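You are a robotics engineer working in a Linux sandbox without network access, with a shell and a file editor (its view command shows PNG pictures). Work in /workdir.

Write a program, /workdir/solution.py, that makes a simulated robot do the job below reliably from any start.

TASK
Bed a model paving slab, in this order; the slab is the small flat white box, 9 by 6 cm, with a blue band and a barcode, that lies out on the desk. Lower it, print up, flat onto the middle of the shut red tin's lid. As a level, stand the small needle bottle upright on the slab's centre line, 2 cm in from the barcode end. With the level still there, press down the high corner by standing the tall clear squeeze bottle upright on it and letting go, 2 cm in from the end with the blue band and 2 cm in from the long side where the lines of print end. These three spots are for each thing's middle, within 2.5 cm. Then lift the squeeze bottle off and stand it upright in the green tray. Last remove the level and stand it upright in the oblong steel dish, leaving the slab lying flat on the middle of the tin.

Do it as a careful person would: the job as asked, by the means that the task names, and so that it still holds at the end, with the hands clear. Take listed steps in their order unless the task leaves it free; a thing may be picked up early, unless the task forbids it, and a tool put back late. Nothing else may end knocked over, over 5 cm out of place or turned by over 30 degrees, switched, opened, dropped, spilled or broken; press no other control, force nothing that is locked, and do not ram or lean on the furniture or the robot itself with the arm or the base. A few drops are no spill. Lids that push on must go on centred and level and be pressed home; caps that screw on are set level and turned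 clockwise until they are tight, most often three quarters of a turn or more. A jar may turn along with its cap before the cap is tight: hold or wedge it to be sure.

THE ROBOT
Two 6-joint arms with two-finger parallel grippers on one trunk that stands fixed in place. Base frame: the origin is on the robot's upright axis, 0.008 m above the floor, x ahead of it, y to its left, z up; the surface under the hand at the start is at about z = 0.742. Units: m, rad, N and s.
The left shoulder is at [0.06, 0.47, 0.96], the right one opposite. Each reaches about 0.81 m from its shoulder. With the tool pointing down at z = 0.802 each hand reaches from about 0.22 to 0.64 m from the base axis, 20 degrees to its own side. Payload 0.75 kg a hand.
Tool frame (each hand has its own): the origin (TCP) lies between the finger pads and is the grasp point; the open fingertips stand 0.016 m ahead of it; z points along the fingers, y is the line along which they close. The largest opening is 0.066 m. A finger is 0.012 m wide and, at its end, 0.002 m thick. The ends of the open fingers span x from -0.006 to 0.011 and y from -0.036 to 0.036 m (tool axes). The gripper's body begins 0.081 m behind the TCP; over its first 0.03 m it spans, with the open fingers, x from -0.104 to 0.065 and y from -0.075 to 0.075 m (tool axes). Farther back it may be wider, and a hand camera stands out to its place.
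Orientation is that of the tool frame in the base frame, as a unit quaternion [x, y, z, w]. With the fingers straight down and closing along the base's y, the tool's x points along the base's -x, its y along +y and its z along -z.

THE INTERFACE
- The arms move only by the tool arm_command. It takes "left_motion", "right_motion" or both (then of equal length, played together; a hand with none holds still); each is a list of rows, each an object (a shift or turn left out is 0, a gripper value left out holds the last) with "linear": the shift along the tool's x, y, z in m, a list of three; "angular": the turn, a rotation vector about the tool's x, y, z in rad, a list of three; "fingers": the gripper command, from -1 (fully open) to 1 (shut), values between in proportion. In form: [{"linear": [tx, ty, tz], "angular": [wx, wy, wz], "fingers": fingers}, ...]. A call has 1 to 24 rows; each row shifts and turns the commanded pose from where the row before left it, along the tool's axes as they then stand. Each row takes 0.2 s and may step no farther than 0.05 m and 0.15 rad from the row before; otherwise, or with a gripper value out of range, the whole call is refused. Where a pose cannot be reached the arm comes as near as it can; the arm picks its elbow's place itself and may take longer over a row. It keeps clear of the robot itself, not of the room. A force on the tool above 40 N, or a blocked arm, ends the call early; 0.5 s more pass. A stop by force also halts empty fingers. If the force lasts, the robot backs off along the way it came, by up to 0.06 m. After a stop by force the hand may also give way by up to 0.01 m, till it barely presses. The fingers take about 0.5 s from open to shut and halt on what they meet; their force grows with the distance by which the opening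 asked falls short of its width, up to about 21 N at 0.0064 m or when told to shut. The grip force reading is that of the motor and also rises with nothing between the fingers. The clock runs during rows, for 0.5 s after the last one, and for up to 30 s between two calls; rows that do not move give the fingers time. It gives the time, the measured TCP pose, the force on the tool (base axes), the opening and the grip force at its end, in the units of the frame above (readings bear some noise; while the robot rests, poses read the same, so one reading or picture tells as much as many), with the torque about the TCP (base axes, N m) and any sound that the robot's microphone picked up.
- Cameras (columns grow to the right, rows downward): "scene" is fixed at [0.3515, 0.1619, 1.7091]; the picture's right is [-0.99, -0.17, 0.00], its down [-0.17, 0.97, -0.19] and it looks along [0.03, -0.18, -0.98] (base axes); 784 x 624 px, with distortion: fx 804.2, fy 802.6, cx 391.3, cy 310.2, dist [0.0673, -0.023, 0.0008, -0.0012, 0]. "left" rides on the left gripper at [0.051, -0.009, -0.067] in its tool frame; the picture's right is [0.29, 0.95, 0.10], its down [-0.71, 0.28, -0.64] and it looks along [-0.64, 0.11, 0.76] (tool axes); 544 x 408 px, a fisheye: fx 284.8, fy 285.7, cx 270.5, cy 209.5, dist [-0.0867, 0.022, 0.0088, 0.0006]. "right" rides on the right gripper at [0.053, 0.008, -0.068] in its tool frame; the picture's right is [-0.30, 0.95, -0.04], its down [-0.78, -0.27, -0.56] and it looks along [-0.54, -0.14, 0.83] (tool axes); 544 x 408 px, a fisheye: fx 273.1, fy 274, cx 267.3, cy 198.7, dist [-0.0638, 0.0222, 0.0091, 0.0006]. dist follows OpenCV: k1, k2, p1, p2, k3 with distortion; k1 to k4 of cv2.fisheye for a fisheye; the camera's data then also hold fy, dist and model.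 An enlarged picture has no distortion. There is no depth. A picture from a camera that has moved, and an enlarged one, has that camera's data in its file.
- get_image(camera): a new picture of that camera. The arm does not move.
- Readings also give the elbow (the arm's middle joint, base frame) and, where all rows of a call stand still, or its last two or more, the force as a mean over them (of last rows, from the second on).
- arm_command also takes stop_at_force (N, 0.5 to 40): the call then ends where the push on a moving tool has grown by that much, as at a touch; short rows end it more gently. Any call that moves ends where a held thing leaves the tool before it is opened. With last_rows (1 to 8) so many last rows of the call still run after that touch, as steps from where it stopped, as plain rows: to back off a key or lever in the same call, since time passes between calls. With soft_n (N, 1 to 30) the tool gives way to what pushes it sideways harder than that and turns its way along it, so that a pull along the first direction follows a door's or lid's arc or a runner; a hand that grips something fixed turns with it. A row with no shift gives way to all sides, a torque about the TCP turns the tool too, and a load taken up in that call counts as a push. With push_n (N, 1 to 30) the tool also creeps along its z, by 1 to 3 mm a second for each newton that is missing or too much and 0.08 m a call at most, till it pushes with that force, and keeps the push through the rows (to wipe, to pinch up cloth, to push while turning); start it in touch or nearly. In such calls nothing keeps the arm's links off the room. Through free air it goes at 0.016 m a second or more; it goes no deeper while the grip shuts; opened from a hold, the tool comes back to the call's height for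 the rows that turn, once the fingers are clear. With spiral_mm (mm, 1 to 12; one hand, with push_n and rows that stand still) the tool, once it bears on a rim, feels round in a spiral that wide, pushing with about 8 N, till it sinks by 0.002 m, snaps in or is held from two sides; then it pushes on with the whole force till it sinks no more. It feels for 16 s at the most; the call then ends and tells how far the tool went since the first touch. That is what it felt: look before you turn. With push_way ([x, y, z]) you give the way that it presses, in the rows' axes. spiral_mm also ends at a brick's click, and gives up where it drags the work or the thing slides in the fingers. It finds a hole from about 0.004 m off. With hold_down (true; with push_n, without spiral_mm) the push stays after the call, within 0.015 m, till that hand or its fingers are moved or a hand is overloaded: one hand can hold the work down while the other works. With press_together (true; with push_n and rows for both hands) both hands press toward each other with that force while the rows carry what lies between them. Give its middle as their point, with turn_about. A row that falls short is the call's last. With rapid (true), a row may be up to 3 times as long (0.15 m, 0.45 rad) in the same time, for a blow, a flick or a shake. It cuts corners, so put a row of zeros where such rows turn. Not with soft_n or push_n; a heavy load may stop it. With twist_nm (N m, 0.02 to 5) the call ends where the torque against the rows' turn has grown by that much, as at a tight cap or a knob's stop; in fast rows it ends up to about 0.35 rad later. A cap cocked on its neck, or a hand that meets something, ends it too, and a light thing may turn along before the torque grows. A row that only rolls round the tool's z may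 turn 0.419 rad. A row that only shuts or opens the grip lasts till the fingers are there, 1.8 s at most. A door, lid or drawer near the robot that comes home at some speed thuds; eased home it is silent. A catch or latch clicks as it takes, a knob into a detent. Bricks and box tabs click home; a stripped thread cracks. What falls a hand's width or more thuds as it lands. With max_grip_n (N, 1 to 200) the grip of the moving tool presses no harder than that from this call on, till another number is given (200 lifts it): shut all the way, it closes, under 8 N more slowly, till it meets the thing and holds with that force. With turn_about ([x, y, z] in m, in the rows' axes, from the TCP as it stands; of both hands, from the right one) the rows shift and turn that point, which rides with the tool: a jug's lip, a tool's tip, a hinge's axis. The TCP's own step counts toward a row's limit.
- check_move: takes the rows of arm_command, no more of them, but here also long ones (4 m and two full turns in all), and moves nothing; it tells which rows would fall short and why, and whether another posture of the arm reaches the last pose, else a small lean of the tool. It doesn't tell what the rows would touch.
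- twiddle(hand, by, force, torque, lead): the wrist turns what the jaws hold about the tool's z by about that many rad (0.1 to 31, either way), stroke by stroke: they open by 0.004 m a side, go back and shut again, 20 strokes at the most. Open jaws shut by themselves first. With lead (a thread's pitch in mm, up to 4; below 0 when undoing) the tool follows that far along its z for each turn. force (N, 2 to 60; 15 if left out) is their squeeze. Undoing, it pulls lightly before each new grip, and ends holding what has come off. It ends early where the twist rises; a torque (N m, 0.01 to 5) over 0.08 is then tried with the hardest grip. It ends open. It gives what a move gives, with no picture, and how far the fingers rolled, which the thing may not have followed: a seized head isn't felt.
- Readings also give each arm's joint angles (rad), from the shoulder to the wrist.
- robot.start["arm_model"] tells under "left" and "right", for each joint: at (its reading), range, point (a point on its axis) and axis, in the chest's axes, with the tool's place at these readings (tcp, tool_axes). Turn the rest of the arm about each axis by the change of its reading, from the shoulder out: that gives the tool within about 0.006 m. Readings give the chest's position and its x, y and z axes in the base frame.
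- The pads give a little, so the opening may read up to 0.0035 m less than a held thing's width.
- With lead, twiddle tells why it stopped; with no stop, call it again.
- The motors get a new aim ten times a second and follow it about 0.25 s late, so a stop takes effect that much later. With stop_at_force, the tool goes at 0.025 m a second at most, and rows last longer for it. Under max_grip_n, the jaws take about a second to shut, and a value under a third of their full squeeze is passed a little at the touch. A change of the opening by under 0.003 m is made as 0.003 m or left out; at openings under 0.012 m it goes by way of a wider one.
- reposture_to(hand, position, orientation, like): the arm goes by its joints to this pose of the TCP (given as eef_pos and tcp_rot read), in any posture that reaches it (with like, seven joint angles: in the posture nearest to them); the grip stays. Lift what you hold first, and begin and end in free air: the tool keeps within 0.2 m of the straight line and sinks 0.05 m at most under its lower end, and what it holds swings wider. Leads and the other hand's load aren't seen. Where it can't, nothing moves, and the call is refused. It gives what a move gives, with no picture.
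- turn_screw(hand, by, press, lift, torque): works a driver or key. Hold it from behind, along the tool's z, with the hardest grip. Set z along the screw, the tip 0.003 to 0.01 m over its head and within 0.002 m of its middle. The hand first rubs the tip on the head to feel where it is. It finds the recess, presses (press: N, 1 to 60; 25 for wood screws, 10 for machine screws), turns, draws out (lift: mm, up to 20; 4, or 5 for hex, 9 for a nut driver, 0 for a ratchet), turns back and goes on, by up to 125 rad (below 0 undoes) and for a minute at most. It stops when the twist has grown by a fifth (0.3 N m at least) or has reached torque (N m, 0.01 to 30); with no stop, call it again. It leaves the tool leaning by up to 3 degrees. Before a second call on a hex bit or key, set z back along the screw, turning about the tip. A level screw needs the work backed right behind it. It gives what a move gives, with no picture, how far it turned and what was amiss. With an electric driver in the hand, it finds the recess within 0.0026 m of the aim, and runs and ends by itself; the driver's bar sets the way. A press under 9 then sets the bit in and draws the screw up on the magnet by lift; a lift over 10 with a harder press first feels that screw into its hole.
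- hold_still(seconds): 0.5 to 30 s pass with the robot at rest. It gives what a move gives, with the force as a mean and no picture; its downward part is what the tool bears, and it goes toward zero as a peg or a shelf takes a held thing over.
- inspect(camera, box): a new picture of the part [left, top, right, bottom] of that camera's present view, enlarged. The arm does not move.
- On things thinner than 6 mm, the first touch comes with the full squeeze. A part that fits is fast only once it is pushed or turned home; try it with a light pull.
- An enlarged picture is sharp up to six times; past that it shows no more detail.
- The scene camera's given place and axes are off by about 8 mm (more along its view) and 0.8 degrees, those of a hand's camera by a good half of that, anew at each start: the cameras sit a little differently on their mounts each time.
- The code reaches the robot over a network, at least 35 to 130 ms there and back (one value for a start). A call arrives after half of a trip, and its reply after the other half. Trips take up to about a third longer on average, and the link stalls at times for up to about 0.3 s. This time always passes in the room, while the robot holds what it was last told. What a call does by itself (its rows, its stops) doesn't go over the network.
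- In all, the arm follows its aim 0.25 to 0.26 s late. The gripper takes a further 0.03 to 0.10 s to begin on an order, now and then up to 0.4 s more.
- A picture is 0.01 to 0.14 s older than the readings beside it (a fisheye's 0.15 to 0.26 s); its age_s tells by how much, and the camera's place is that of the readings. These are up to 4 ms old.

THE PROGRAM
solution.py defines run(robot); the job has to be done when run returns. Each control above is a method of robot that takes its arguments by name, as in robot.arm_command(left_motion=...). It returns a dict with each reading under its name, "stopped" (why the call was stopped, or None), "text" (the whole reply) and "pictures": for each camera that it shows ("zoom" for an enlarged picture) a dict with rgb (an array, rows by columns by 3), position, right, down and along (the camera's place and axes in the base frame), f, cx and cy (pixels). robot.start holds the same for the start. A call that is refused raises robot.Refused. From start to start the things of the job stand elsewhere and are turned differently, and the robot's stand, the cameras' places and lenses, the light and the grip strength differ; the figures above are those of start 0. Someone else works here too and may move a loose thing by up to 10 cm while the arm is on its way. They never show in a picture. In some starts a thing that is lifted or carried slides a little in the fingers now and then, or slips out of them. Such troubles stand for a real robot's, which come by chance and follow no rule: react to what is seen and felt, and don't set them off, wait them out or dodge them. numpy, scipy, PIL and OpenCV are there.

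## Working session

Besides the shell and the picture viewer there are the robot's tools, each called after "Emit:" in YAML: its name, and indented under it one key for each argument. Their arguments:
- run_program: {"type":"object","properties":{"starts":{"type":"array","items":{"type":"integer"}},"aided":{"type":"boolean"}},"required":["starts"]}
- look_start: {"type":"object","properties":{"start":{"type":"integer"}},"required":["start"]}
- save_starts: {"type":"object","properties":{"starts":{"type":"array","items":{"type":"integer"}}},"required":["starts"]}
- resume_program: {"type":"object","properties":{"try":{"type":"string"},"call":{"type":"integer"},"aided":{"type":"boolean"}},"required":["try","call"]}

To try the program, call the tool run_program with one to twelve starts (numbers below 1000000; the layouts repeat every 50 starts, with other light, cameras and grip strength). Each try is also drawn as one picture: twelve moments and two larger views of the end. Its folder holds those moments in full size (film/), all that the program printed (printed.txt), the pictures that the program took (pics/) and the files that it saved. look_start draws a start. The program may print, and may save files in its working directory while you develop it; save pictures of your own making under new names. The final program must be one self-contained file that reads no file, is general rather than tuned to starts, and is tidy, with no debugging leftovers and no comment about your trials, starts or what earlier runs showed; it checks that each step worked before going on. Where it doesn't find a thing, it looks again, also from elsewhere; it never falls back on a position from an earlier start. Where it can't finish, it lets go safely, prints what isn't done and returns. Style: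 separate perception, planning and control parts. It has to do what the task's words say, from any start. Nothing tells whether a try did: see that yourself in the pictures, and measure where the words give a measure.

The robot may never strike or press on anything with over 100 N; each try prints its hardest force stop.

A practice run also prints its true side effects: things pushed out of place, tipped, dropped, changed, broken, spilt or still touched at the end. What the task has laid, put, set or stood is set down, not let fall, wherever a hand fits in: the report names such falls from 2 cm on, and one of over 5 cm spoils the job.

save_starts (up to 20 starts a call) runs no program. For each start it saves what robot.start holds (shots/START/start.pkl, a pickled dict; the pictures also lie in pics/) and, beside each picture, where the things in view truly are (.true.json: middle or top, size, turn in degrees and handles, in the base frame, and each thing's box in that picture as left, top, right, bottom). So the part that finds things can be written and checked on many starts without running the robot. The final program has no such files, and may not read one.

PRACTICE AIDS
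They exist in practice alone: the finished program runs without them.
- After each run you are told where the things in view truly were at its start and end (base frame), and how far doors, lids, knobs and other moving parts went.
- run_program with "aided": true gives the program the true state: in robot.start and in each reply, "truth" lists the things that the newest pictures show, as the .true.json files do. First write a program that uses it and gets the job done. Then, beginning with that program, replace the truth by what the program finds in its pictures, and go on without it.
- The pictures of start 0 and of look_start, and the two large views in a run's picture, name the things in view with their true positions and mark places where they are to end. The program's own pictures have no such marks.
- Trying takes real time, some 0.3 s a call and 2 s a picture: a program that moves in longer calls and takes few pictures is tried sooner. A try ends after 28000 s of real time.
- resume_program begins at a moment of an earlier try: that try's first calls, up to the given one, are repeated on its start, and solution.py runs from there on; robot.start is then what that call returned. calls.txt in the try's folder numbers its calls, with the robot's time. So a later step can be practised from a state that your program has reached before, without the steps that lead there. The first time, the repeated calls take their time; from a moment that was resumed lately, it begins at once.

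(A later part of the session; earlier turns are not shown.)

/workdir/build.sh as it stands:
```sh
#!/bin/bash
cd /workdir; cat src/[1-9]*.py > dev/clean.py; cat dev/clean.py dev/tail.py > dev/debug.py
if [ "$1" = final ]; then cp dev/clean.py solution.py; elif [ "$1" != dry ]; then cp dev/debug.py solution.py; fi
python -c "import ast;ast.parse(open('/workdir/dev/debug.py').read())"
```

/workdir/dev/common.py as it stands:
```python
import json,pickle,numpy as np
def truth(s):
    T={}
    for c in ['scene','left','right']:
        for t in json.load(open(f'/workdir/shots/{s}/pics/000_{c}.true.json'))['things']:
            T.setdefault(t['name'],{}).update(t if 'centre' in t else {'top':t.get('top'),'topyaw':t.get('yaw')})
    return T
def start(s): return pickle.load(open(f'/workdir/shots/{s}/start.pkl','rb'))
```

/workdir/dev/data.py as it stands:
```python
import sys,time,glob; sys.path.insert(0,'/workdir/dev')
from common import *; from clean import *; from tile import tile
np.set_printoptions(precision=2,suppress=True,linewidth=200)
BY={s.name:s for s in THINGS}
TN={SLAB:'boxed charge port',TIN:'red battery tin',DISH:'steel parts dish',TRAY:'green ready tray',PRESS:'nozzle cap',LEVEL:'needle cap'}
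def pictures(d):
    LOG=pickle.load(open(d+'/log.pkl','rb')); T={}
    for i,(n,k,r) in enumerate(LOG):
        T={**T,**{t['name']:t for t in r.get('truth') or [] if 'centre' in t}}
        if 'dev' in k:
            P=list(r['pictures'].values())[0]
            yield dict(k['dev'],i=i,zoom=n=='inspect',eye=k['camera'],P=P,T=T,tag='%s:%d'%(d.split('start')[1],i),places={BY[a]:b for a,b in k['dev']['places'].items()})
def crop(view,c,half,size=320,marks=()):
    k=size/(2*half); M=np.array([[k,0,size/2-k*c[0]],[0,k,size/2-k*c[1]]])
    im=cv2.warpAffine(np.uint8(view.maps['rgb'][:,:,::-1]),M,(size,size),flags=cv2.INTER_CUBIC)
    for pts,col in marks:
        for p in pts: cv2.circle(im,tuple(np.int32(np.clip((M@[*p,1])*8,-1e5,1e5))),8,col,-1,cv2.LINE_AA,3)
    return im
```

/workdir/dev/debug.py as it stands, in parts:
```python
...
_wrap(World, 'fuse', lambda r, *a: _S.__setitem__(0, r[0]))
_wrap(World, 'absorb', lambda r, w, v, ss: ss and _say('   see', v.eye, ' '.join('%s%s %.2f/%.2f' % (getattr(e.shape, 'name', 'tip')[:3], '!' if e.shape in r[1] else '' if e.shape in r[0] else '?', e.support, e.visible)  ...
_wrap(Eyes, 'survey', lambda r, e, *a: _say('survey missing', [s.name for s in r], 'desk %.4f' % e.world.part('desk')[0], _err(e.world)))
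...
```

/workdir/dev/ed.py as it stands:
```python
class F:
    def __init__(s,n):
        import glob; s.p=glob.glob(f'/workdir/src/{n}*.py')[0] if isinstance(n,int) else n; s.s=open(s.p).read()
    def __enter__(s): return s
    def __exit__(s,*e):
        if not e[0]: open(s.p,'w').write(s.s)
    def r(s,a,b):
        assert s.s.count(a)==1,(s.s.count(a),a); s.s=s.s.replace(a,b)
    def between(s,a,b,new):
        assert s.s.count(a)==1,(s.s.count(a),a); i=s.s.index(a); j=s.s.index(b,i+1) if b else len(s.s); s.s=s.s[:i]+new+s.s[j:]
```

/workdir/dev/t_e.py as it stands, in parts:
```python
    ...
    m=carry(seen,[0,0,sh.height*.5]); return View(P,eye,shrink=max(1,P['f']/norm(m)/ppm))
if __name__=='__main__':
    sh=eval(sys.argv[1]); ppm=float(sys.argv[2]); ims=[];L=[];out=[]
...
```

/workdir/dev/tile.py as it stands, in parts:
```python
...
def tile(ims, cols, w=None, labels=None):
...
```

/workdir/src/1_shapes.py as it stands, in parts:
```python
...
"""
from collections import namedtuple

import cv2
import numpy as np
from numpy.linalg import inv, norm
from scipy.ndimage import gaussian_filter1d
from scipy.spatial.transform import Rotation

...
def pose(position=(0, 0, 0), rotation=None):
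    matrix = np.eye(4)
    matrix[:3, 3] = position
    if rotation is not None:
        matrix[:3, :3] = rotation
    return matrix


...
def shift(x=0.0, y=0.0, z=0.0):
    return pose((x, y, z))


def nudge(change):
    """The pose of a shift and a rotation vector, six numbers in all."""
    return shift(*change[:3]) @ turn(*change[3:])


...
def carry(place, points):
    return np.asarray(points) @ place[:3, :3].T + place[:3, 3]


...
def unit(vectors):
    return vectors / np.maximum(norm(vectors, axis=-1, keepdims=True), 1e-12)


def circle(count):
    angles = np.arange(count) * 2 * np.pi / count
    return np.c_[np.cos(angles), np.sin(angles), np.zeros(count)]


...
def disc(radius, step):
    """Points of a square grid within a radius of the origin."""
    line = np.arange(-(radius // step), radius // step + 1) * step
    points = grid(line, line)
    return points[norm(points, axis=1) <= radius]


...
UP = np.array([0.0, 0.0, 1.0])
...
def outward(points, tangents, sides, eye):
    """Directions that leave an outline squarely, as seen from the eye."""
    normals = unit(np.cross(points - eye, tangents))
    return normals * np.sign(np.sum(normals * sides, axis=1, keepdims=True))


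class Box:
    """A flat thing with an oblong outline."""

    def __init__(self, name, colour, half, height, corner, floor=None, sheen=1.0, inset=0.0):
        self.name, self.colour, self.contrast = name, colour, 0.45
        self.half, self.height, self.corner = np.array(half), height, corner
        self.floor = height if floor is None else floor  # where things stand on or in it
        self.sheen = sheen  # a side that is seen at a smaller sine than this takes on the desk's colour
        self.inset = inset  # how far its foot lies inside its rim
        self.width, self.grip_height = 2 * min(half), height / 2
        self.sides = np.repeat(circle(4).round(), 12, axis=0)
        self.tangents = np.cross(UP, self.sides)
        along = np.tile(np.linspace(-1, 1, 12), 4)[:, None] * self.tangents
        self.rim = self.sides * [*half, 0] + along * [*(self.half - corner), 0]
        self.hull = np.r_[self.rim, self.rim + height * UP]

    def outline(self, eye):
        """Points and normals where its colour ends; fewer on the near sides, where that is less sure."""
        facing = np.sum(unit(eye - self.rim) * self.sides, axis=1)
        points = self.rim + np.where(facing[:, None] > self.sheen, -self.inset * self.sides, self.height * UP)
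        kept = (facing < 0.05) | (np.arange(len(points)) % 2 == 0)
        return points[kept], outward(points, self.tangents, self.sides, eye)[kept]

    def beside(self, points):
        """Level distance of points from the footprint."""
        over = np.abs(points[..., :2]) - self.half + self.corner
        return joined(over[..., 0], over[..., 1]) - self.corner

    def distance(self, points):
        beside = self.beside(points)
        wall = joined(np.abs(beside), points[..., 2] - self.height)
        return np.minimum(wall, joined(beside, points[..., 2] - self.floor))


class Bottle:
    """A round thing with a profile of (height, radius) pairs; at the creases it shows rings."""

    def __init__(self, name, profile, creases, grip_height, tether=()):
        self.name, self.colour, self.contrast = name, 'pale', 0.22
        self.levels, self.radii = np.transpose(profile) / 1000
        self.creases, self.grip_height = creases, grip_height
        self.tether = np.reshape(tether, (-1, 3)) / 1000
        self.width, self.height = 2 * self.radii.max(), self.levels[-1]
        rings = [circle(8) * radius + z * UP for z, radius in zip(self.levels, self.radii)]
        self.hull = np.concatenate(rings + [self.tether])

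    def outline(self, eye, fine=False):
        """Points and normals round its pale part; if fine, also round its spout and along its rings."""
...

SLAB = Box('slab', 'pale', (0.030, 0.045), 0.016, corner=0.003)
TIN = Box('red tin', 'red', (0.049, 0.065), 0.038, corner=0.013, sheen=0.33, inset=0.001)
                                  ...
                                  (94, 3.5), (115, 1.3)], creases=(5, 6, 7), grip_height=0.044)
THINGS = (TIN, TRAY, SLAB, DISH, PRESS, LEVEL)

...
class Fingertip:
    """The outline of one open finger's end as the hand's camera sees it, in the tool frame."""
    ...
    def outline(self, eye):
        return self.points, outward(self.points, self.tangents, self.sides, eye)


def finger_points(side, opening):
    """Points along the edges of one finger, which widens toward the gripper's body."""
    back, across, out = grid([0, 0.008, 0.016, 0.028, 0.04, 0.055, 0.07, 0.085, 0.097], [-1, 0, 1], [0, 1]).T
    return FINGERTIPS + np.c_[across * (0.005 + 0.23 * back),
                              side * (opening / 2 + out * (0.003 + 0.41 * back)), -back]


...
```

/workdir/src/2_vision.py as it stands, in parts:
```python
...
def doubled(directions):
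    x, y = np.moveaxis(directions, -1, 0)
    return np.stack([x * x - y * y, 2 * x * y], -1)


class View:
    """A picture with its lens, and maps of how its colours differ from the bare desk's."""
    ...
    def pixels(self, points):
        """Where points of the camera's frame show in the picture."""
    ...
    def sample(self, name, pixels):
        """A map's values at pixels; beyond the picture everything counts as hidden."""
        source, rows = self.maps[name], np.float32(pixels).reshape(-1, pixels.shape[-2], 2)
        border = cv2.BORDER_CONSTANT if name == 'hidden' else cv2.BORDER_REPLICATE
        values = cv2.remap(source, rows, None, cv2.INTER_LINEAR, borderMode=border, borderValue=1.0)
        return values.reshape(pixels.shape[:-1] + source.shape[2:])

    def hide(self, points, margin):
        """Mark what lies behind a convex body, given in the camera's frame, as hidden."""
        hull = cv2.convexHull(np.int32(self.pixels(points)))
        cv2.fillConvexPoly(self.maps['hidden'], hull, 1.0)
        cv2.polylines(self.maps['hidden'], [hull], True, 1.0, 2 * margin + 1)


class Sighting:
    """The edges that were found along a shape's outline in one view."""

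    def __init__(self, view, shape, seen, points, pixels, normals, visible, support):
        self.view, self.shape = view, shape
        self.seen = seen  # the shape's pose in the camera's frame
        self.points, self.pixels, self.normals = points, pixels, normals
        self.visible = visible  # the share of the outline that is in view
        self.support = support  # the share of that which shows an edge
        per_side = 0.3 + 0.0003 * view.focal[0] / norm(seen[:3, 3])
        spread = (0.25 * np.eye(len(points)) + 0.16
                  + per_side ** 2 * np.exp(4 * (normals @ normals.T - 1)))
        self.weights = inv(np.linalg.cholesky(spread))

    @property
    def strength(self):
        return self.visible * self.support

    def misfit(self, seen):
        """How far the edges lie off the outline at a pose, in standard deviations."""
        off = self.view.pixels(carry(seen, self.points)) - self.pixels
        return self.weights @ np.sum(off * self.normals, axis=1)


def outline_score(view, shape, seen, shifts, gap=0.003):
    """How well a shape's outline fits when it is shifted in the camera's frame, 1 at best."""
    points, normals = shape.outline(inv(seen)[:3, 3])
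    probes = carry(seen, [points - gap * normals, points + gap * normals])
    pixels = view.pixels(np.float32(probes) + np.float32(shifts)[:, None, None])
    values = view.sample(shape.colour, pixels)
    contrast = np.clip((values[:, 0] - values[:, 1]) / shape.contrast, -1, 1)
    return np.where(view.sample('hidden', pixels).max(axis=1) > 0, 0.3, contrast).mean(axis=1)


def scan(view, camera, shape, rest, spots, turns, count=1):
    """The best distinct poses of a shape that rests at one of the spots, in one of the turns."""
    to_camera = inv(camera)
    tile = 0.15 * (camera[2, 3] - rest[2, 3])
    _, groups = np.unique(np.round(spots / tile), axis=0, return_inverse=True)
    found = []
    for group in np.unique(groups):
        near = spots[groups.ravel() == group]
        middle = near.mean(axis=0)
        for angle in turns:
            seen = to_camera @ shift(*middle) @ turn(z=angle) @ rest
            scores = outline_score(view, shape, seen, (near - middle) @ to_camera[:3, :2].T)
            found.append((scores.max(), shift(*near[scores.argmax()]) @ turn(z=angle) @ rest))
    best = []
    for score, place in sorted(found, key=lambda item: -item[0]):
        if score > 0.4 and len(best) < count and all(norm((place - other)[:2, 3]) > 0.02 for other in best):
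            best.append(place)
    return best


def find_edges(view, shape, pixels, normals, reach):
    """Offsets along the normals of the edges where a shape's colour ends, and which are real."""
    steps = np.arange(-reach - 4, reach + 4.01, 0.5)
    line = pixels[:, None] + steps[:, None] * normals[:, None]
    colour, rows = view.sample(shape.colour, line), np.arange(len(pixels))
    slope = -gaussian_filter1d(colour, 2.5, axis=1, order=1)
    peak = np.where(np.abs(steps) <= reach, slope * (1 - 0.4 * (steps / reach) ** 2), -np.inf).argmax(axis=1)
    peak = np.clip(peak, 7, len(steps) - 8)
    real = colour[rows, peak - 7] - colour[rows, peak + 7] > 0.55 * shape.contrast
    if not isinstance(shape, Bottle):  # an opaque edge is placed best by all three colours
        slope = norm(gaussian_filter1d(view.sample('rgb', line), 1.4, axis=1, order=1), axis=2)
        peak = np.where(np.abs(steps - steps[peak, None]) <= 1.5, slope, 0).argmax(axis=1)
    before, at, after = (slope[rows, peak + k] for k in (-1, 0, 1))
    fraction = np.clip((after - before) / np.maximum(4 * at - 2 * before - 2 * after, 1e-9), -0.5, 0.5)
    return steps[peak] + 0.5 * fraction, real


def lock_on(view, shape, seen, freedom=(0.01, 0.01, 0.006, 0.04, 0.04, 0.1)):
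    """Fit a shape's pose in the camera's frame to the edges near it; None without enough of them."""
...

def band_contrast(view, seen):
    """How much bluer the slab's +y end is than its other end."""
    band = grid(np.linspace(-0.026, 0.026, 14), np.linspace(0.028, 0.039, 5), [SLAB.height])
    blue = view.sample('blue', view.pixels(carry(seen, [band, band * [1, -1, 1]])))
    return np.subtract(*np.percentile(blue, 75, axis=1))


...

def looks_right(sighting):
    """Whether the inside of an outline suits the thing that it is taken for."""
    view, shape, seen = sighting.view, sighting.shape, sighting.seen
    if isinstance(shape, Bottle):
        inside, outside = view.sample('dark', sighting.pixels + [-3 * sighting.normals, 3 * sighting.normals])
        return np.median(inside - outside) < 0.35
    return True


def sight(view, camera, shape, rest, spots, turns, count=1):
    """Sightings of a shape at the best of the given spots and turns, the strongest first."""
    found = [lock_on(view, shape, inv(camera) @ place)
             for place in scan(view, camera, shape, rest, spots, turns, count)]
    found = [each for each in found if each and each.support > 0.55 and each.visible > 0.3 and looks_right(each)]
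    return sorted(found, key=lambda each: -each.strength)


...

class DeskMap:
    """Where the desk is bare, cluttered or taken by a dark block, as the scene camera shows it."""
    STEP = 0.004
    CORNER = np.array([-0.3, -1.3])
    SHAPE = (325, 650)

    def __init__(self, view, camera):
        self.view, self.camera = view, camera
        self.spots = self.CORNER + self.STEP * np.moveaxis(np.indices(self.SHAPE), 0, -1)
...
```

View /workdir/view/b.png

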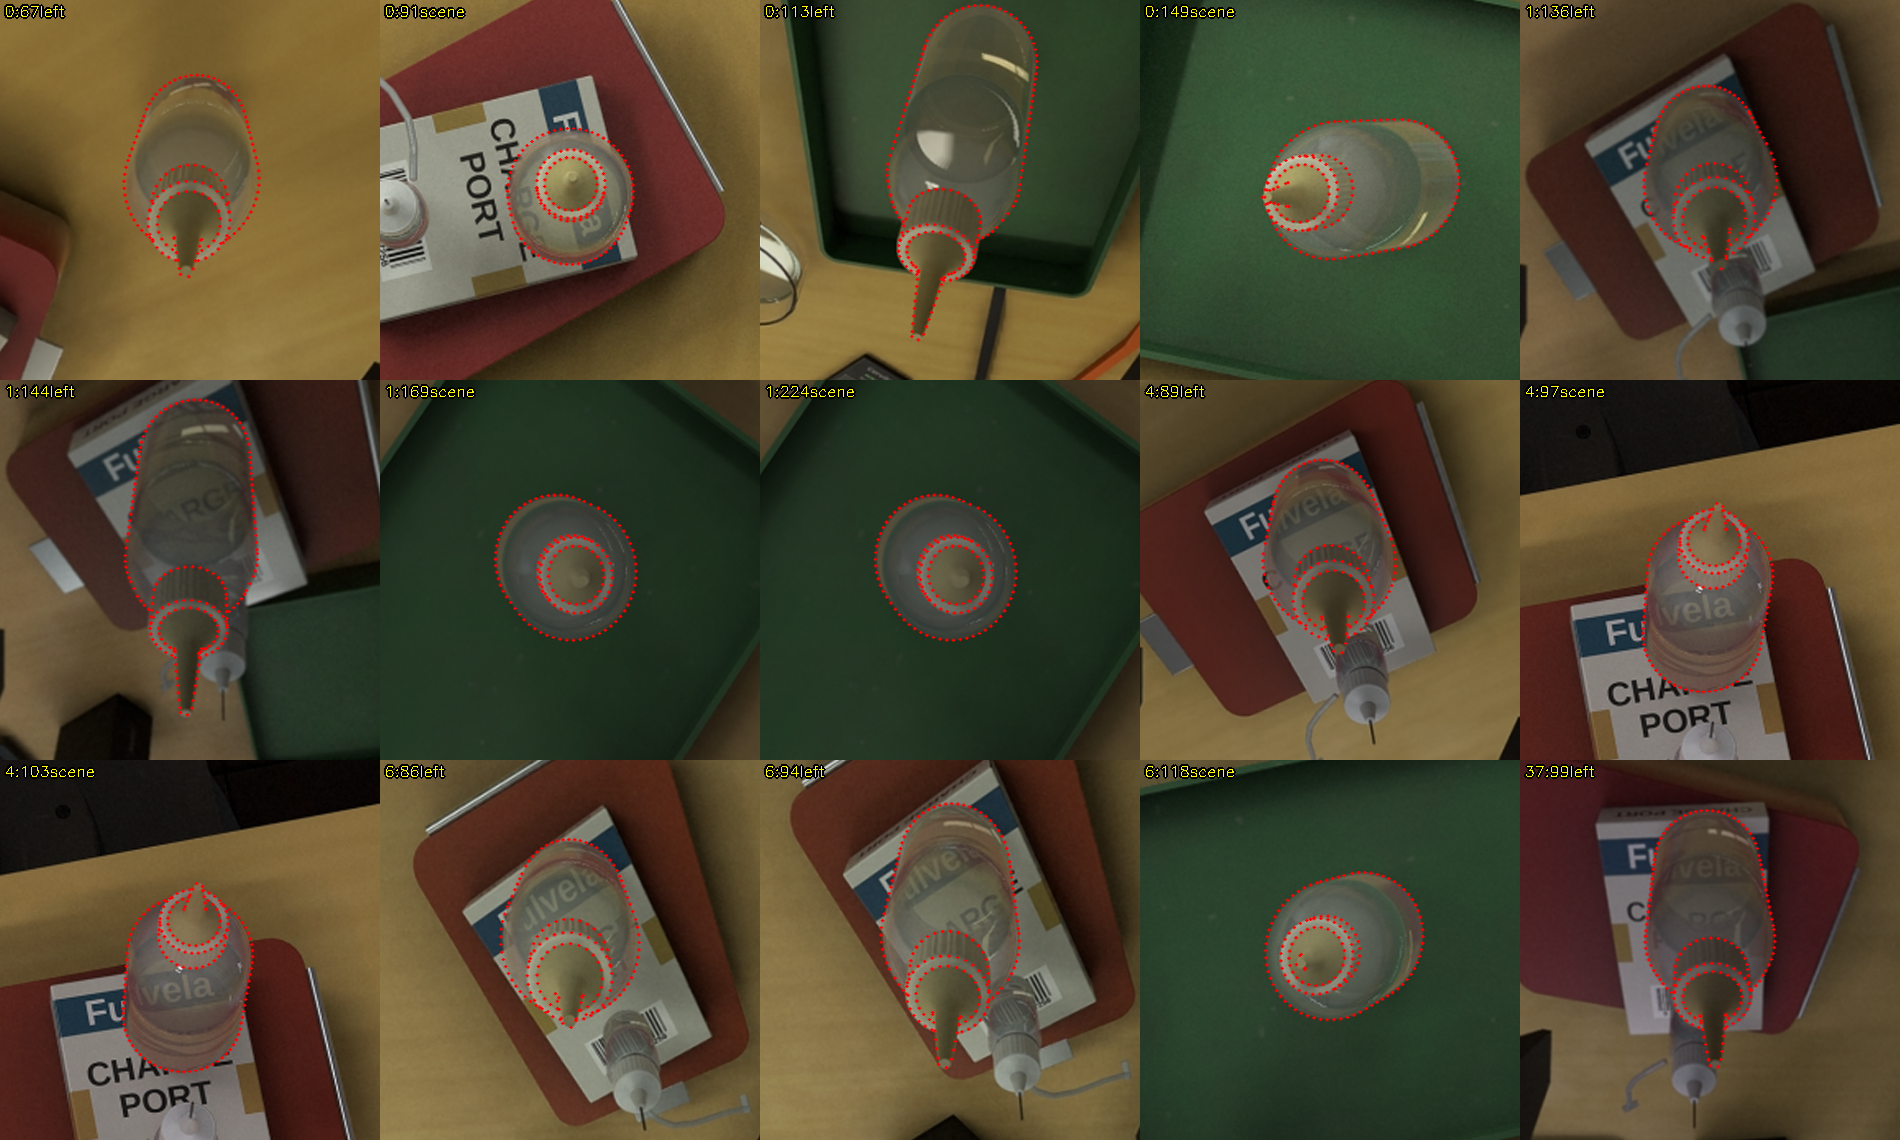

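```bash
cd /workdir && export OMP_NUM_THREADS=1 && grep -H "sla[!?]\|red[!?]\|gre[!?]\|ste[!?]" runs/010_start*/trace.txt | sed 's/runs.010_start//; s/.trace.txt//' | cut -c1-140
cat > dev/t_box.py <<'E'
from data import *
want=sys.argv[2:]; ims=[];L=[]
for s in sorted({w.split(':')[0] for w in want}):
    for p in pictures(f'runs/{sys.argv[1]}_start{s}'):
        if p['tag'] not in want: continue
        v=View(p['P'],p['eye']); marks=[]; cam=p['camera']
        for sh,pl in p['places'].items():
            if isinstance(sh,Bottle): continue
            r=sight(v,cam,sh,shift(*-pl[:2,3])@pl,pl[:2,3]+disc(0.012,0.003),np.radians([-3,0,3]))
            for e in r[:1]: marks+=[(v.pixels(carry(e.seen,sh.outline(inv(e.seen)[:3,3])[0])),(255,255,0)),(e.pixels,(0,255,0))]
        m=carry(inv(cam)@p['places'][TIN],[0,0,.04]); ims.append(crop(v,v.pixels(m),0.085*v.focal[0]/norm(m),470,marks)); L.append(p['tag']+p['eye'])
cv2.imwrite('view/a.png',tile(ims,4,None,L))
E
```

```text
0:  7   17.0    see right red? 0.86/1.00 sla 0.89/0.78 ste 0.93/1.00 squ 0.90/0.34 nee 1.00/1.00 S=10
0: 64  133.8    see left red 0.88/1.00 gre? 0.94/0.47 ste 1.00/1.00 squ 1.00/1.00 sla 0.83/1.00 S=27
0: 64  133.8    see left gre? 0.94/0.47 S=0
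0: 66  138.8    see left red 0.96/0.60 squ! 0.88/1.00 sla? 0.94/0.38 S=29
0: 72  145.8    see left red? 0.88/0.40 squ 0.96/1.00 S=-4
0: 72  145.8    see left red? 0.88/0.40 S=0
0: 93  187.8    see left red 0.60/0.97 gre? 0.94/0.47 ste 0.97/1.00 nee 0.63/1.00 S=19
0: 97  192.4    see left red 0.59/0.94 ste 0.94/1.00 sla? 0.58/1.00 nee? 0.56/1.00 S=5
0: 97  192.4    see left sla? 0.58/1.00 nee? 0.58/1.00 S=0
0:106  213.9    see left gre? 1.00/0.33 S=0
0:126  248.9    see right red 0.64/0.58 gre 1.00/0.44 sla? 0.75/0.67 S=5
0:126  248.9    see right sla? 0.75/0.67 S=0
0:128  252.5    see right gre 1.00/0.33 sla? 0.61/0.67 S=1
0:128  252.5    see right sla? 0.61/0.67 S=0
1: 35   78.1    see left red 0.93/0.64 gre? 1.00/0.38 ste 0.94/1.00 nee 1.00/1.00 sla 0.94/0.74 S=14
1: 39   88.5    see left gre? 1.00/0.78 ste 0.96/0.67 sla 0.91/0.90 S=12
1: 56  121.8    see left red 0.71/0.88 gre! 0.88/1.00 squ 0.98/1.00 sla 1.00/0.96 S=47
1: 60  131.6    see scene red 0.76/1.00 gre! 1.00/1.00 ste 0.89/1.00 squ 1.00/1.00 nee 1.00/1.00 sla 1.00/1.00 S=29
1: 81  175.4    see right gre? 0.64/0.61 sla 0.77/0.97 nee 0.98/1.00 S=4
1: 81  175.4    see right gre? 0.67/0.58 S=0
1:101  215.0    see left gre? 1.00/0.31 sla 1.00/0.48 S=0
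1:101  215.0    see left red 0.86/0.44 gre? 1.00/0.31 S=1
1:107  227.3    see left red 0.69/0.67 gre! 1.00/0.64 ste 1.00/0.64 sla 0.82/0.71 S=13
1:122  250.8    see left gre? 0.69/1.00 squ 0.93/1.00 S=-11
1:135  280.1    see left red 0.76/1.00 gre! 0.97/0.69 sla 0.86/1.00 S=26
1:143  293.9    see left red 0.80/0.95 gre 0.84/0.76 ste 0.97/0.89 sla! 0.67/1.00 S=44
1:156  319.5    see left gre? 0.92/0.31 S=0
1:156  319.5    see left gre? 0.92/0.31 S=0
1:172  350.8    see left red 0.71/0.65 gre! 1.00/0.74 ste 1.00/0.42 sla 0.79/0.69 squ 1.00/0.52 S=30
1:195  395.1    see scene red 0.76/1.00 gre! 1.00/1.00 ste 0.92/1.00 sla 1.00/1.00 squ 1.00/1.00 nee 1.00/1.00 S=24
2:  9   21.6    see left red 0.95/0.93 gre? 0.83/0.33 sla 0.82/0.92 ste 0.93/1.00 squ 0.84/0.43 nee 0.86/1.00 S=25
37: 15   32.9    see right sla! 0.93/0.69 S=1
37: 76  161.6    see left red 0.79/0.81 gre 0.80/0.56 ste 1.00/1.00 squ 0.93/1.00 sla! 0.96/0.67 S=34
37: 85  176.3    see left red 0.65/0.40 gre? 0.83/0.50 squ 0.70/1.00 sla? 0.93/0.36 S=28
37: 85  176.3    see left gre? 0.81/0.44 S=0
37:102  212.8    see scene red 0.83/1.00 gre 0.94/1.00 ste 0.97/1.00 sla! 0.67/1.00 S=17
37:110  223.6    see left red 0.68/0.95 gre 1.00/0.39 ste 1.00/1.00 sla! 0.86/1.00 S=32
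37:112  226.5    see left red 0.72/0.93 ste 0.95/0.58 sla? 0.69/1.00 nee! 0.62/1.00 squ? 0.59/1.00 S=21
37:112  226.5    see left sla? 0.67/1.00 squ? 0.59/1.00 S=0
37:154  315.1    see right red 0.80/0.96 sla! 1.00/1.00 S=1
4: 68  137.9    see left red 0.83/0.86 gre! 0.90/0.81 ste 1.00/0.83 squ 1.00/1.00 sla 0.89/0.86 nee? 0.64/1.00 S=48
4: 82  164.9    see left sla? 0.85/0.62 S=0
5:  8   17.5    see left red! 0.93/0.71 gre 0.97/1.00 sla 0.95/1.00 ste 1.00/1.00 squ 1.00/0.88 nee 0.92/1.00 S=16
5: 10   22.6    see left red! 1.00/0.67 gre! 1.00/0.78 sla 0.94/1.00 ste 1.00/1.00 squ 1.00/0.62 S=25
5: 23   48.4    see left red 0.90/0.50 gre? 0.93/0.42 S=3
5: 23   48.4    see left gre? 0.93/0.42 S=0
6: 64  140.3    see left red 0.93/0.96 gre? 1.00/0.50 ste 1.00/0.72 squ 1.00/1.00 sla 0.86/1.00 S=20
6: 64  140.3    see left gre? 1.00/0.50 S=0
6: 70  149.5    see left gre! 1.00/1.00 squ 0.91/1.00 S=35
6:125  258.3    see right red 0.85/0.54 gre 0.62/0.67 sla? 0.67/0.75 squ 0.64/1.00 S=16
6:125  258.3    see right sla? 0.67/0.75 S=0
6:128  263.2    see right red 0.65/0.54 sla? 0.66/0.76 S=1
6:128  263.2    see right sla? 0.57/0.76 S=0
```

```bash
cd /workdir && export OMP_NUM_THREADS=1 && python dev/t_box.py 010 0:7 0:66 0:97 0:126 1:143 37:76 37:102 37:110 5:8 5:10 6:125 4:82
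```

```text
(no output)
```

View /workdir/view/a.png

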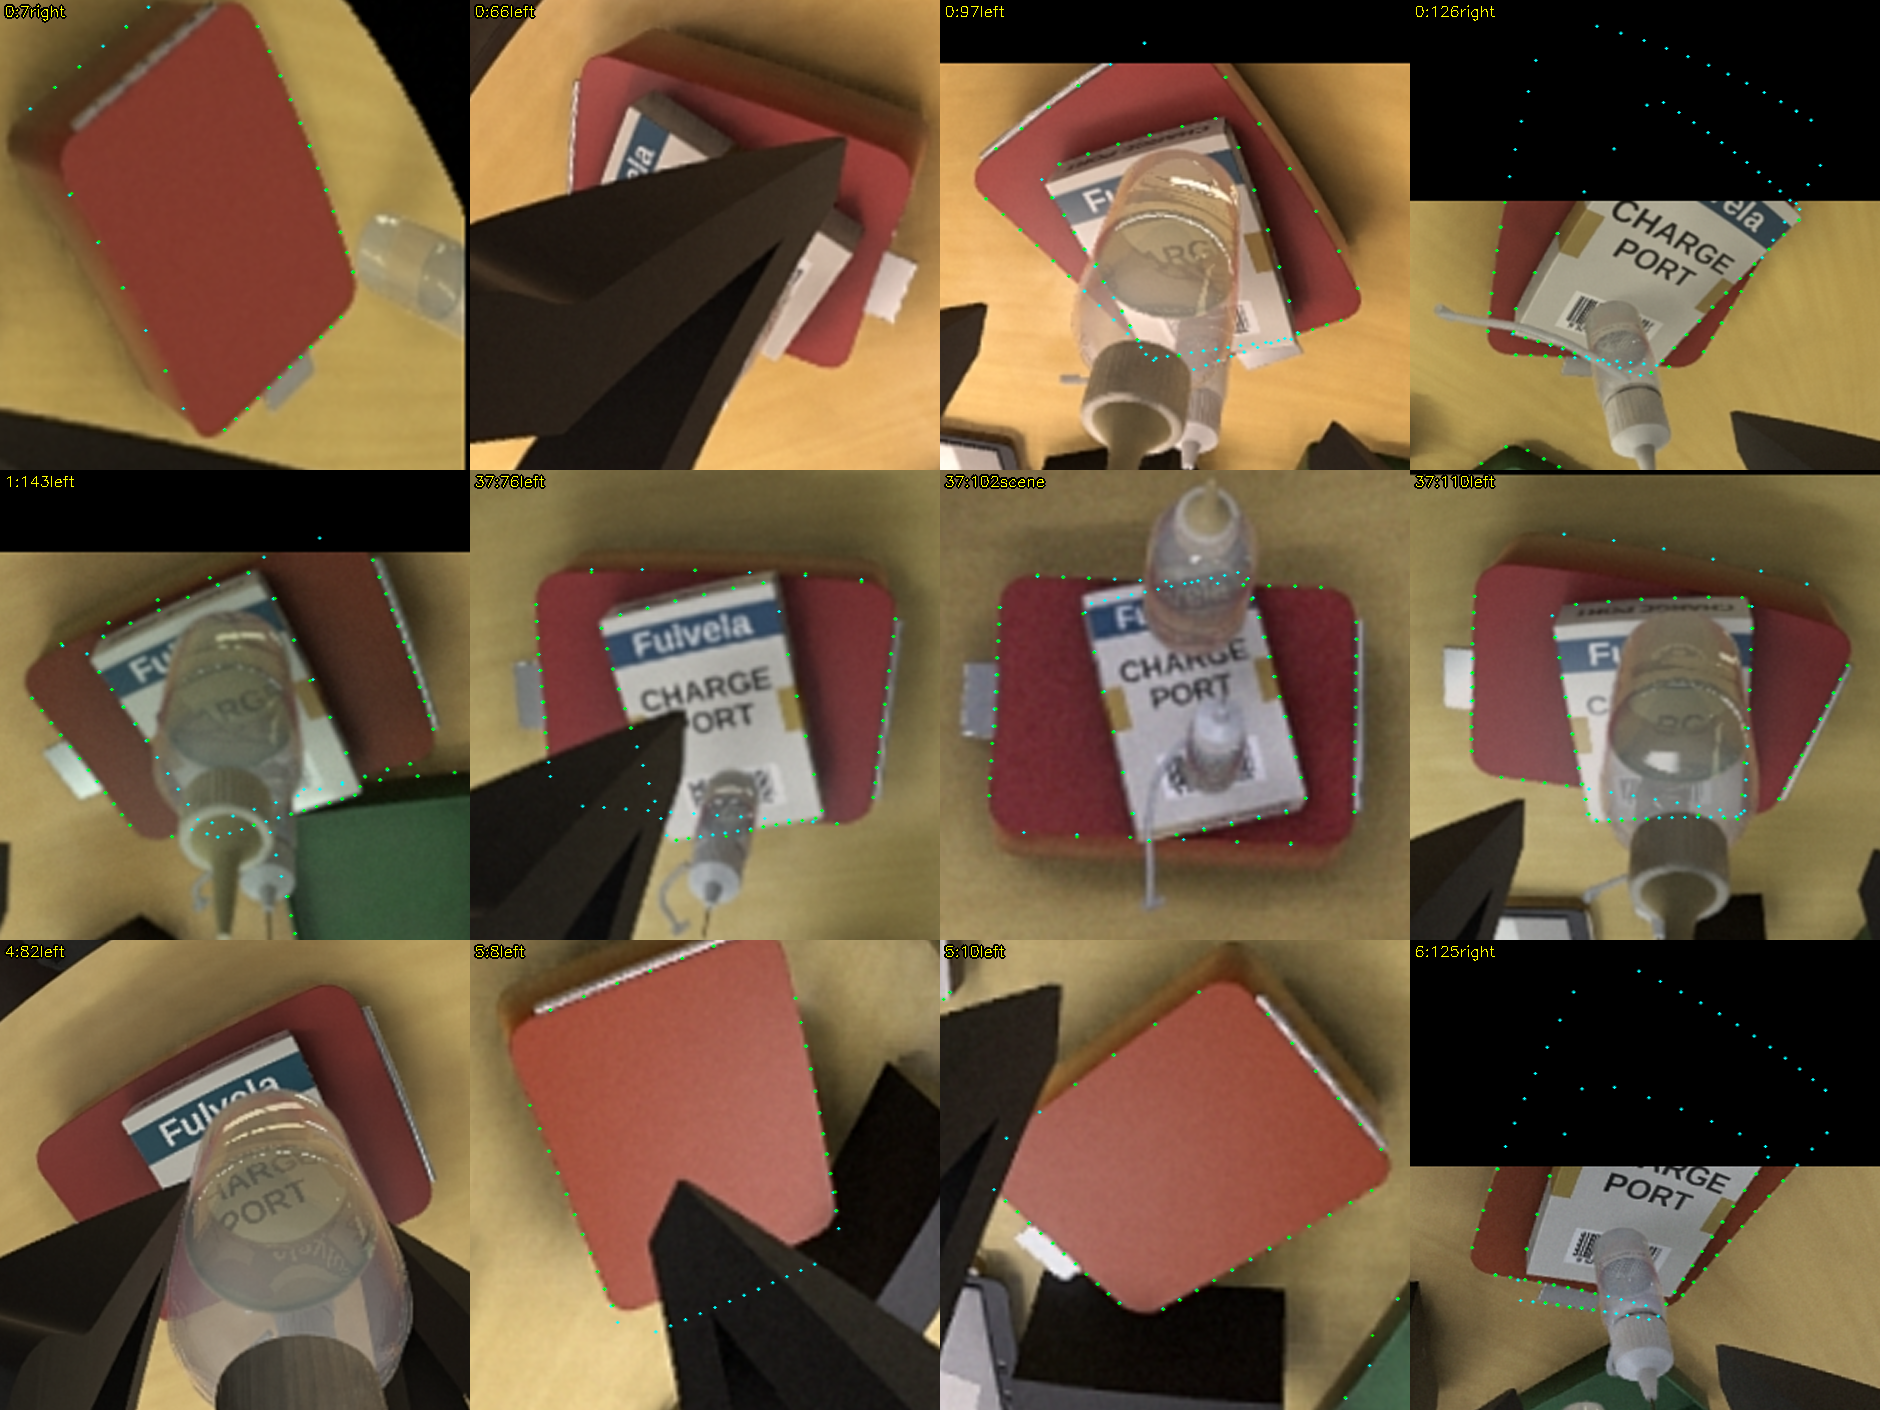

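```bash
cd /workdir && export OMP_NUM_THREADS=1 && cp -r src /tmp/src_old && PYTHONPATH=dev python - <<'E'
from ed import F
with F(1) as f:
    f.r("from scipy.ndimage import gaussian_filter1d\n","")
    f.r("from collections import namedtuple\n","from collections import namedtuple\nfrom copy import copy\n")
    f.between('class Box:','''    def beside(self, points):
        """Level distance''','''class Box:
    """A flat thing with an oblong outline; its sharp edges are rings of (inset, height)."""

    def __init__(self, name, colour, half, corner, rings, floor=None, sheen=1.0):
        self.name, self.colour, self.contrast = name, colour, 0.45
        self.half, self.corner, self.rings = np.array(half), corner, rings
        self.width, self.height = 2 * min(half), rings[0][1]
        self.grip_height = self.height / 2
        self.floor = self.height if floor is None else floor  # where things stand on or in it
        self.sheen = sheen  # a side that is seen at a smaller sine than this takes on the desk's colour
        straight, bent = np.repeat(circle(4).round(), 16, axis=0), np.delete(circle(16), slice(0, 16, 4), axis=0)
        along = np.tile(np.linspace(-1, 1, 16), 4)[:, None] * np.cross(UP, straight)
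        bent = bent if corner > 0.004 else bent[:0]
        self.sides = np.r_[straight, bent]
        self.rim = np.r_[straight + along, np.sign(bent)] * [*(self.half - corner), 0] + corner * self.sides
        self.body = self.hull = np.r_[self.rim, self.rim + self.height * UP]

    def outline(self, eye):
        """Points and normals where its colour ends; fewer on the near sides, where that is less sure."""
        facing = np.sum(unit(eye - self.rim) * self.sides, axis=1)
        points = self.rim + (facing[:, None] < self.sheen) * self.height * UP
        kept = np.arange(len(points)) % np.where(facing < 0.05, 2, 4) == 1
        return points[kept], outward(points, np.cross(UP, self.sides), self.sides, eye)[kept]

    def edges(self, eye):
        """Points and normals of the sharp edges that show from the eye."""
        facing = np.sum((eye - self.rim) * self.sides, axis=1) > 0
        points, sides = np.concatenate([np.array([self.rim - inset * self.sides + z * UP, self.sides])
                                        [:, facing | (z == self.height)] for inset, z in self.rings], axis=1)
        return points, outward(points, np.cross(UP, sides), sides, eye)

''')
    f.between("        rings = [circle(8)","    def beside(self, points):\n        return norm",'''        self.body = np.concatenate([circle(12) * radius + z * UP for z, radius in zip(self.levels, self.radii)])
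        self.hull = np.r_[self.body, self.tether]

    def outline(self, eye):
        """Points and normals where its colour ends, without the thin spout."""
        points, normals = self.edges(eye)
        kept = self.misses(points + 0.001 * normals, eye, -0.1) & (points[:, 2] <= self.levels[self.creases[-1]])
        return points[kept][::2], normals[kept][::2]

    def edges(self, eye):
        """Points and normals of the flanks and rings that show from the eye."""
        levels, radii, spacing = self.levels, self.radii, self.height / 60
        flanks = radii[:-1] + np.diff(radii) / np.diff(levels) * (eye[2] - levels[:-1])
        horizons = np.r_[1e3 * eye[2], flanks, 1e3 * (self.height - eye[2])]  # a face shows from beyond its horizon
        away, found = np.hypot(*eye[:2]), []
        for index, (z, radius) in enumerate(zip(levels, radii)):
            sides = circle(int(2 * np.pi * radius / spacing))
            below, above = sides @ eye > horizons[index:index + 2, None]
            sides = sides[(below != above) | (above & (index in self.creases))]
            found.append([sides * radius + z * UP, np.cross(UP, sides), sides])
            if index and abs(horizons[index]) < away:
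                for angle in np.arctan2(eye[1], eye[0]) + np.arccos(horizons[index] / away) * np.array([-1, 1]):
                    side = np.array([np.cos(angle), np.sin(angle), 0])
                    foot, top = (side * radii[end] + levels[end] * UP for end in (index - 1, index))
                    count = int(norm(np.cross(top - foot, unit(eye - top))) / spacing + 0.5)
                    found.append(np.broadcast_arrays(np.linspace(foot, top, 2 * count + 1)[1::2], top - foot, side))
        points, tangents, sides = np.concatenate(found, axis=1)
        normals = outward(points, tangents, sides, eye)
        kept = self.misses(points + 0.0005 * normals, eye, 0.002)
        return points[kept], normals[kept]

    def misses(self, points, eye, start):
        """Whether the lines from the points to the eye pass by the bottle, from start metres on."""
        past = unit(eye - points)[:, None] * np.arange(start, 0.1, 0.002)[:, None]
        x, y, z = np.moveaxis(points[:, None] + past, -1, 0)
        return np.all(np.hypot(x, y) >= np.interp(z, self.levels, self.radii, 0, 0), axis=1)

''')
    f.between("SLAB = Box(","THINGS = (",'''SLAB = Box('slab', 'pale', (0.030, 0.045), 0.002, [(0, 0.016), (0, 0)])
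TIN = Box('red tin', 'red', (0.049, 0.065), 0.013, [(0, 0.038)], sheen=0.33)
DISH = Box('steel dish', 'pale', (0.040, 0.030), 0.010, [(0, 0.012), (0.0015, 0.012)], floor=0.001)
TRAY = Box('green tray', 'green', (0.060, 0.090), 0.009, [(0, 0.020), (0.002, 0.020)], floor=0.0015, sheen=0.33)
LEVEL = Bottle('needle bottle', [(0, 9.1), (1.5, 10.1), (32, 10.1), (38.7, 8.3), (39, 8.2), (52.2, 8.2), (54.5, 3),
                                 (62.8, 1.4), (62.9, 0.6), (77, 0.6)], creases=(4, 5), grip_height=0.025,
               tether=[(-4, 12, 42), (-12, 17.5, 40.5), (-20, 21, 38), (-30, 21.5, 32.5), (-40, 20, 27),
                       (-49, 19, 21.5), (-56, 19, 16)])
PRESS = Bottle('squeeze bottle', [(0, 18), (3, 19), (59, 19), (67, 16.5), (74.9, 8), (75, 10.2), (88.2, 10.2),
                                  (88.3, 7.7), (94.7, 3.3), (115, 1.3)], creases=(5, 6, 7), grip_height=0.044)
''')
    f.r('''"""A round thing with a profile of (height, radius) pairs; at the creases it shows rings."""''','''"""A round thing with a profile of (height, radius) in mm; at the creases it shows rings."""''')
    f.r('''        return self.points, outward(self.points, self.tangents, self.sides, eye)
''','''        return self.points, outward(self.points, self.tangents, self.sides, eye)

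    edges = outline
''')
with F(2) as f:
    f.between("    def hide(self","class Sighting",'''    def shows(self, pixels):
        return self.sample('hidden', pixels) == 0

    def behind(self, bodies, margin):
        """This view without what lies behind some convex bodies, given by points in the camera's frame."""
        view = copy(self)
        view.maps = dict(self.maps, hidden=self.maps['hidden'].copy())
        for points in bodies:
            hull = cv2.convexHull(np.int32(self.pixels(points)))
            cv2.fillConvexPoly(view.maps['hidden'], hull, 1.0)
            cv2.polylines(view.maps['hidden'], [hull], True, 1.0, 2 * margin + 1)
        return view


''')
    f.r("def outline_score(view","def colour_score(view")
    f.r('''"""How well a shape's outline fits when it is shifted''','''"""How well a shape's colour ends at its outline when it is shifted''')
    f.r("def scan(view, camera, shape, rest, spots, turns, count=1):",'''def edge_pixels(view, shape, seen):
    """A shape's edge points, with their pixels and the directions across them in the picture."""
    points, normals = shape.edges(inv(seen)[:3, 3])
    pixels, beside = view.pixels(carry(seen, [points, points + 0.001 * normals]))
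    return points, pixels, unit(beside - pixels)


def agreement(view, pixels, normals):
    """How clearly the picture has an edge at each pixel that runs as the normals ask, 1 at best."""
    found, wanted = view.sample('edges', pixels), np.float32(doubled(normals))
    return np.where(view.shows(pixels), found[..., 0] * wanted[:, 0] + found[..., 1] * wanted[:, 1], 0.15)


def edge_score(view, shape, seen, shifts):
    """How well a shape's edges fit when it is shifted in the camera's frame, about 1 at best."""
    points, _, normals = edge_pixels(view, shape, seen)
    pixels = view.pixels(np.float32(carry(seen, points)) + np.float32(shifts)[:, None])
    return 2 * agreement(view, pixels, normals).mean(axis=1)


def scan(view, camera, shape, score, rest, spots, turns, count):''')
    f.r("scores = outline_score(view","scores = score(view")
    f.r('''    for score, place in sorted(found, key=lambda item: -item[0]):
        if score > 0.4 and''','''    for value, place in sorted(found, key=lambda item: -item[0]):
        if value > 0.4 and''')
    f.between("def find_edges(","def band_contrast",'''def lock_on(view, shape, seen, freedom=(0.003, 0.003, 0.004, 0.02, 0.02, 0.04)):
    """Fit a shape's pose in the camera's frame to the edges near it; None without enough of them."""
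    draws = np.random.default_rng(0).standard_normal((1000, 6))
    middle, spread, pivot = np.zeros(6), np.eye(6), pose(edge_pixels(view, shape, seen)[0].mean(axis=0))

    def moved(change):
        return seen @ pivot @ nudge(change * freedom) @ inv(pivot)

    for _ in range(3):  # the best of many trial poses set the middle and the spread of the next ones
        start = middle
        points, pixels, normals = edge_pixels(view, shape, moved(start))
        slopes = [(view.pixels(carry(moved(start + 0.01 * step), points)) - pixels) / 0.01 for step in np.eye(6)]
        for _ in range(3):
            trials = middle + draws @ np.linalg.cholesky(spread).T
            scores = agreement(view, pixels + np.tensordot(trials - start, slopes, 1), normals).mean(axis=1)
            best = trials[np.argsort(0.004 * np.sum(trials ** 2, axis=1) - scores)[:30]]
            middle, spread = best.mean(axis=0), 1.3 * np.cov(best.T) + 1e-4 * np.eye(6)
    points, pixels, normals = edge_pixels(view, shape, moved(best[0]))
    offsets = np.linspace(-2, 2, 17)
    across = agreement(view, pixels + offsets[:, None, None] * normals, normals)
    peaks, shown = offsets[np.argmax(across - 0.02 * offsets[:, None] ** 2, axis=0)], view.shows(pixels)
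    good = shown & (np.abs(peaks) < 1.4) & (across.max(axis=0) > 0.35)
    if good.sum() < 15:
        return None
    return Sighting(view, shape, moved(best[0]), points[good], (pixels + peaks[:, None] * normals)[good],
                    normals[good], shown.mean(), good.sum() / shown.sum())


''')
    f.between("def looks_right(","class DeskMap",'''def sight(view, camera, shape, rest, spots, turns, count):
    """Sightings of a shape at the best of the given spots and turns, the strongest first."""
    score = edge_score if isinstance(shape, Bottle) else colour_score
    found = [lock_on(view, shape, inv(camera) @ place)
             for place in scan(view, camera, shape, score, rest, spots, turns, count)]
    return sorted((each for each in found if each and each.visible > 0.3), key=lambda each: -each.strength)


def sight_fingertips(view, seen):
    """Sightings of both open fingers, with the tool near the pose seen; none unless both are clear."""
    found = []
    for tip in (Fingertip(1), Fingertip(-1)):
        shifts = np.pad(disc(0.018, 0.0006), ((0, 0), (0, 1)))
        best = shifts[colour_score(view, tip, seen, shifts, gap=0.001).argmax()]
        found.append(lock_on(view, tip, shift(*best) @ seen, (0.001, 0.001, 0.001, 0.02, 0.02, 0.02)))
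    return found if all(each and each.strength > 0.8 for each in found) else []


''')
E
./build.sh dry
cat > dev/t_box.py <<'E'
from data import *
def mkview(p):
    v=View(p['P'],p['eye'])
    if p['eye']!='scene':
        tc=inv(p['lens']); v=v.behind([carry(tc,finger_points(s,p['opening'])) for s in (1,-1)],5)
        if p['load']: v=v.behind([carry(tc@p['held'],BY[p['load']].body)],8)
    return v
def clear(v,p,sh):
    top=lambda s:carry(p['places'][s],s.body)[:,2].max()
    return v.behind([carry(inv(p['camera'])@pl,o.body) for o,pl in p['places'].items() if top(o)>top(sh)],2)
if __name__=='__main__':
  want=sys.argv[3:]; ims=[];L=[]; C=eval(sys.argv[2])
  for s in sorted({w.split(':')[0] for w in want}):
    for p in pictures(f'runs/{sys.argv[1]}_start{s}'):
        if p['tag'] not in want: continue
        v=mkview(p); marks=[]; cam=p['camera']; o=''
        for sh,pl in p['places'].items():
            t=time.time(); r=sight(clear(v,p,sh),cam,sh,shift(*-pl[:2,3])@pl,pl[:2,3]+disc(0.015,0.001 if isinstance(sh,Bottle) else 0.003),(0,),1)
            for e in r[:1]: marks+=[(edge_pixels(v,sh,e.seen)[1],(255,0,255)),(e.pixels,(0,255,0))]; o+=' %s %.2f/%.2f'%(sh.name[:3],e.support,e.visible)
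        print(p['tag'],o,'%.2f'%(time.time()-t))
        m=carry(inv(cam)@p['places'][C],[0,0,C.height]); ims.append(crop(v,v.pixels(m),1.3*max(C.half)*v.focal[0]/norm(m),470,marks)); L.append(p['tag']+p['eye'])
  cv2.imwrite('view/a.png',tile(ims,4,None,L))
E
python dev/t_box.py 010 TIN 0:7 0:66 0:97 0:126 1:143 37:76 37:102 37:110 5:8 5:10 6:125 4:82
```

```text
0:7  red 0.98/0.86 sla 0.66/0.90 ste 0.91/1.00 nee 0.77/1.00 0.04
0:66  red 0.98/0.70 gre 0.93/0.36 squ 0.89/1.00 sla 0.84/0.39 0.01
0:97  red 1.00/0.61 gre 0.88/0.37 ste 0.98/1.00 sla 0.91/0.79 nee 0.67/0.38 squ 0.80/1.00 0.06
0:126  red 0.97/0.39 gre 0.83/0.53 sla 0.93/0.56 nee 0.83/1.00 0.02
1:143  red 0.98/0.63 gre 0.96/0.68 ste 0.99/1.00 sla 0.93/0.77 nee 0.69/0.50 squ 0.82/1.00 0.09
37:76  red 0.98/0.67 gre 0.98/0.33 ste 0.98/1.00 squ 0.79/1.00 sla 0.92/0.81 nee 0.82/0.99 0.05
37:102  red 1.00/0.82 gre 0.95/1.00 ste 0.70/1.00 sla 0.84/0.78 nee 0.48/1.00 squ 0.67/1.00 0.05
37:110  red 1.00/0.74 gre 0.77/0.47 ste 0.98/1.00 sla 0.79/0.66 nee 0.32/0.59 squ 0.82/1.00 0.05
4:82  red 1.00/0.62 gre 0.92/0.40 sla 1.00/0.46 0.02
5:8  red 0.92/0.80 gre 0.95/1.00 sla 0.91/1.00 ste 1.00/1.00 squ 0.77/1.00 nee 0.65/1.00 0.05
5:10  red 0.97/0.79 gre 0.98/0.72 sla 0.82/0.96 ste 1.00/1.00 squ 0.93/0.47 nee 0.90/0.65 0.06
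6:125  red 0.97/0.43 gre 0.76/0.49 sla 0.77/0.45 nee 0.73/1.00 squ 0.68/1.00 0.06
```

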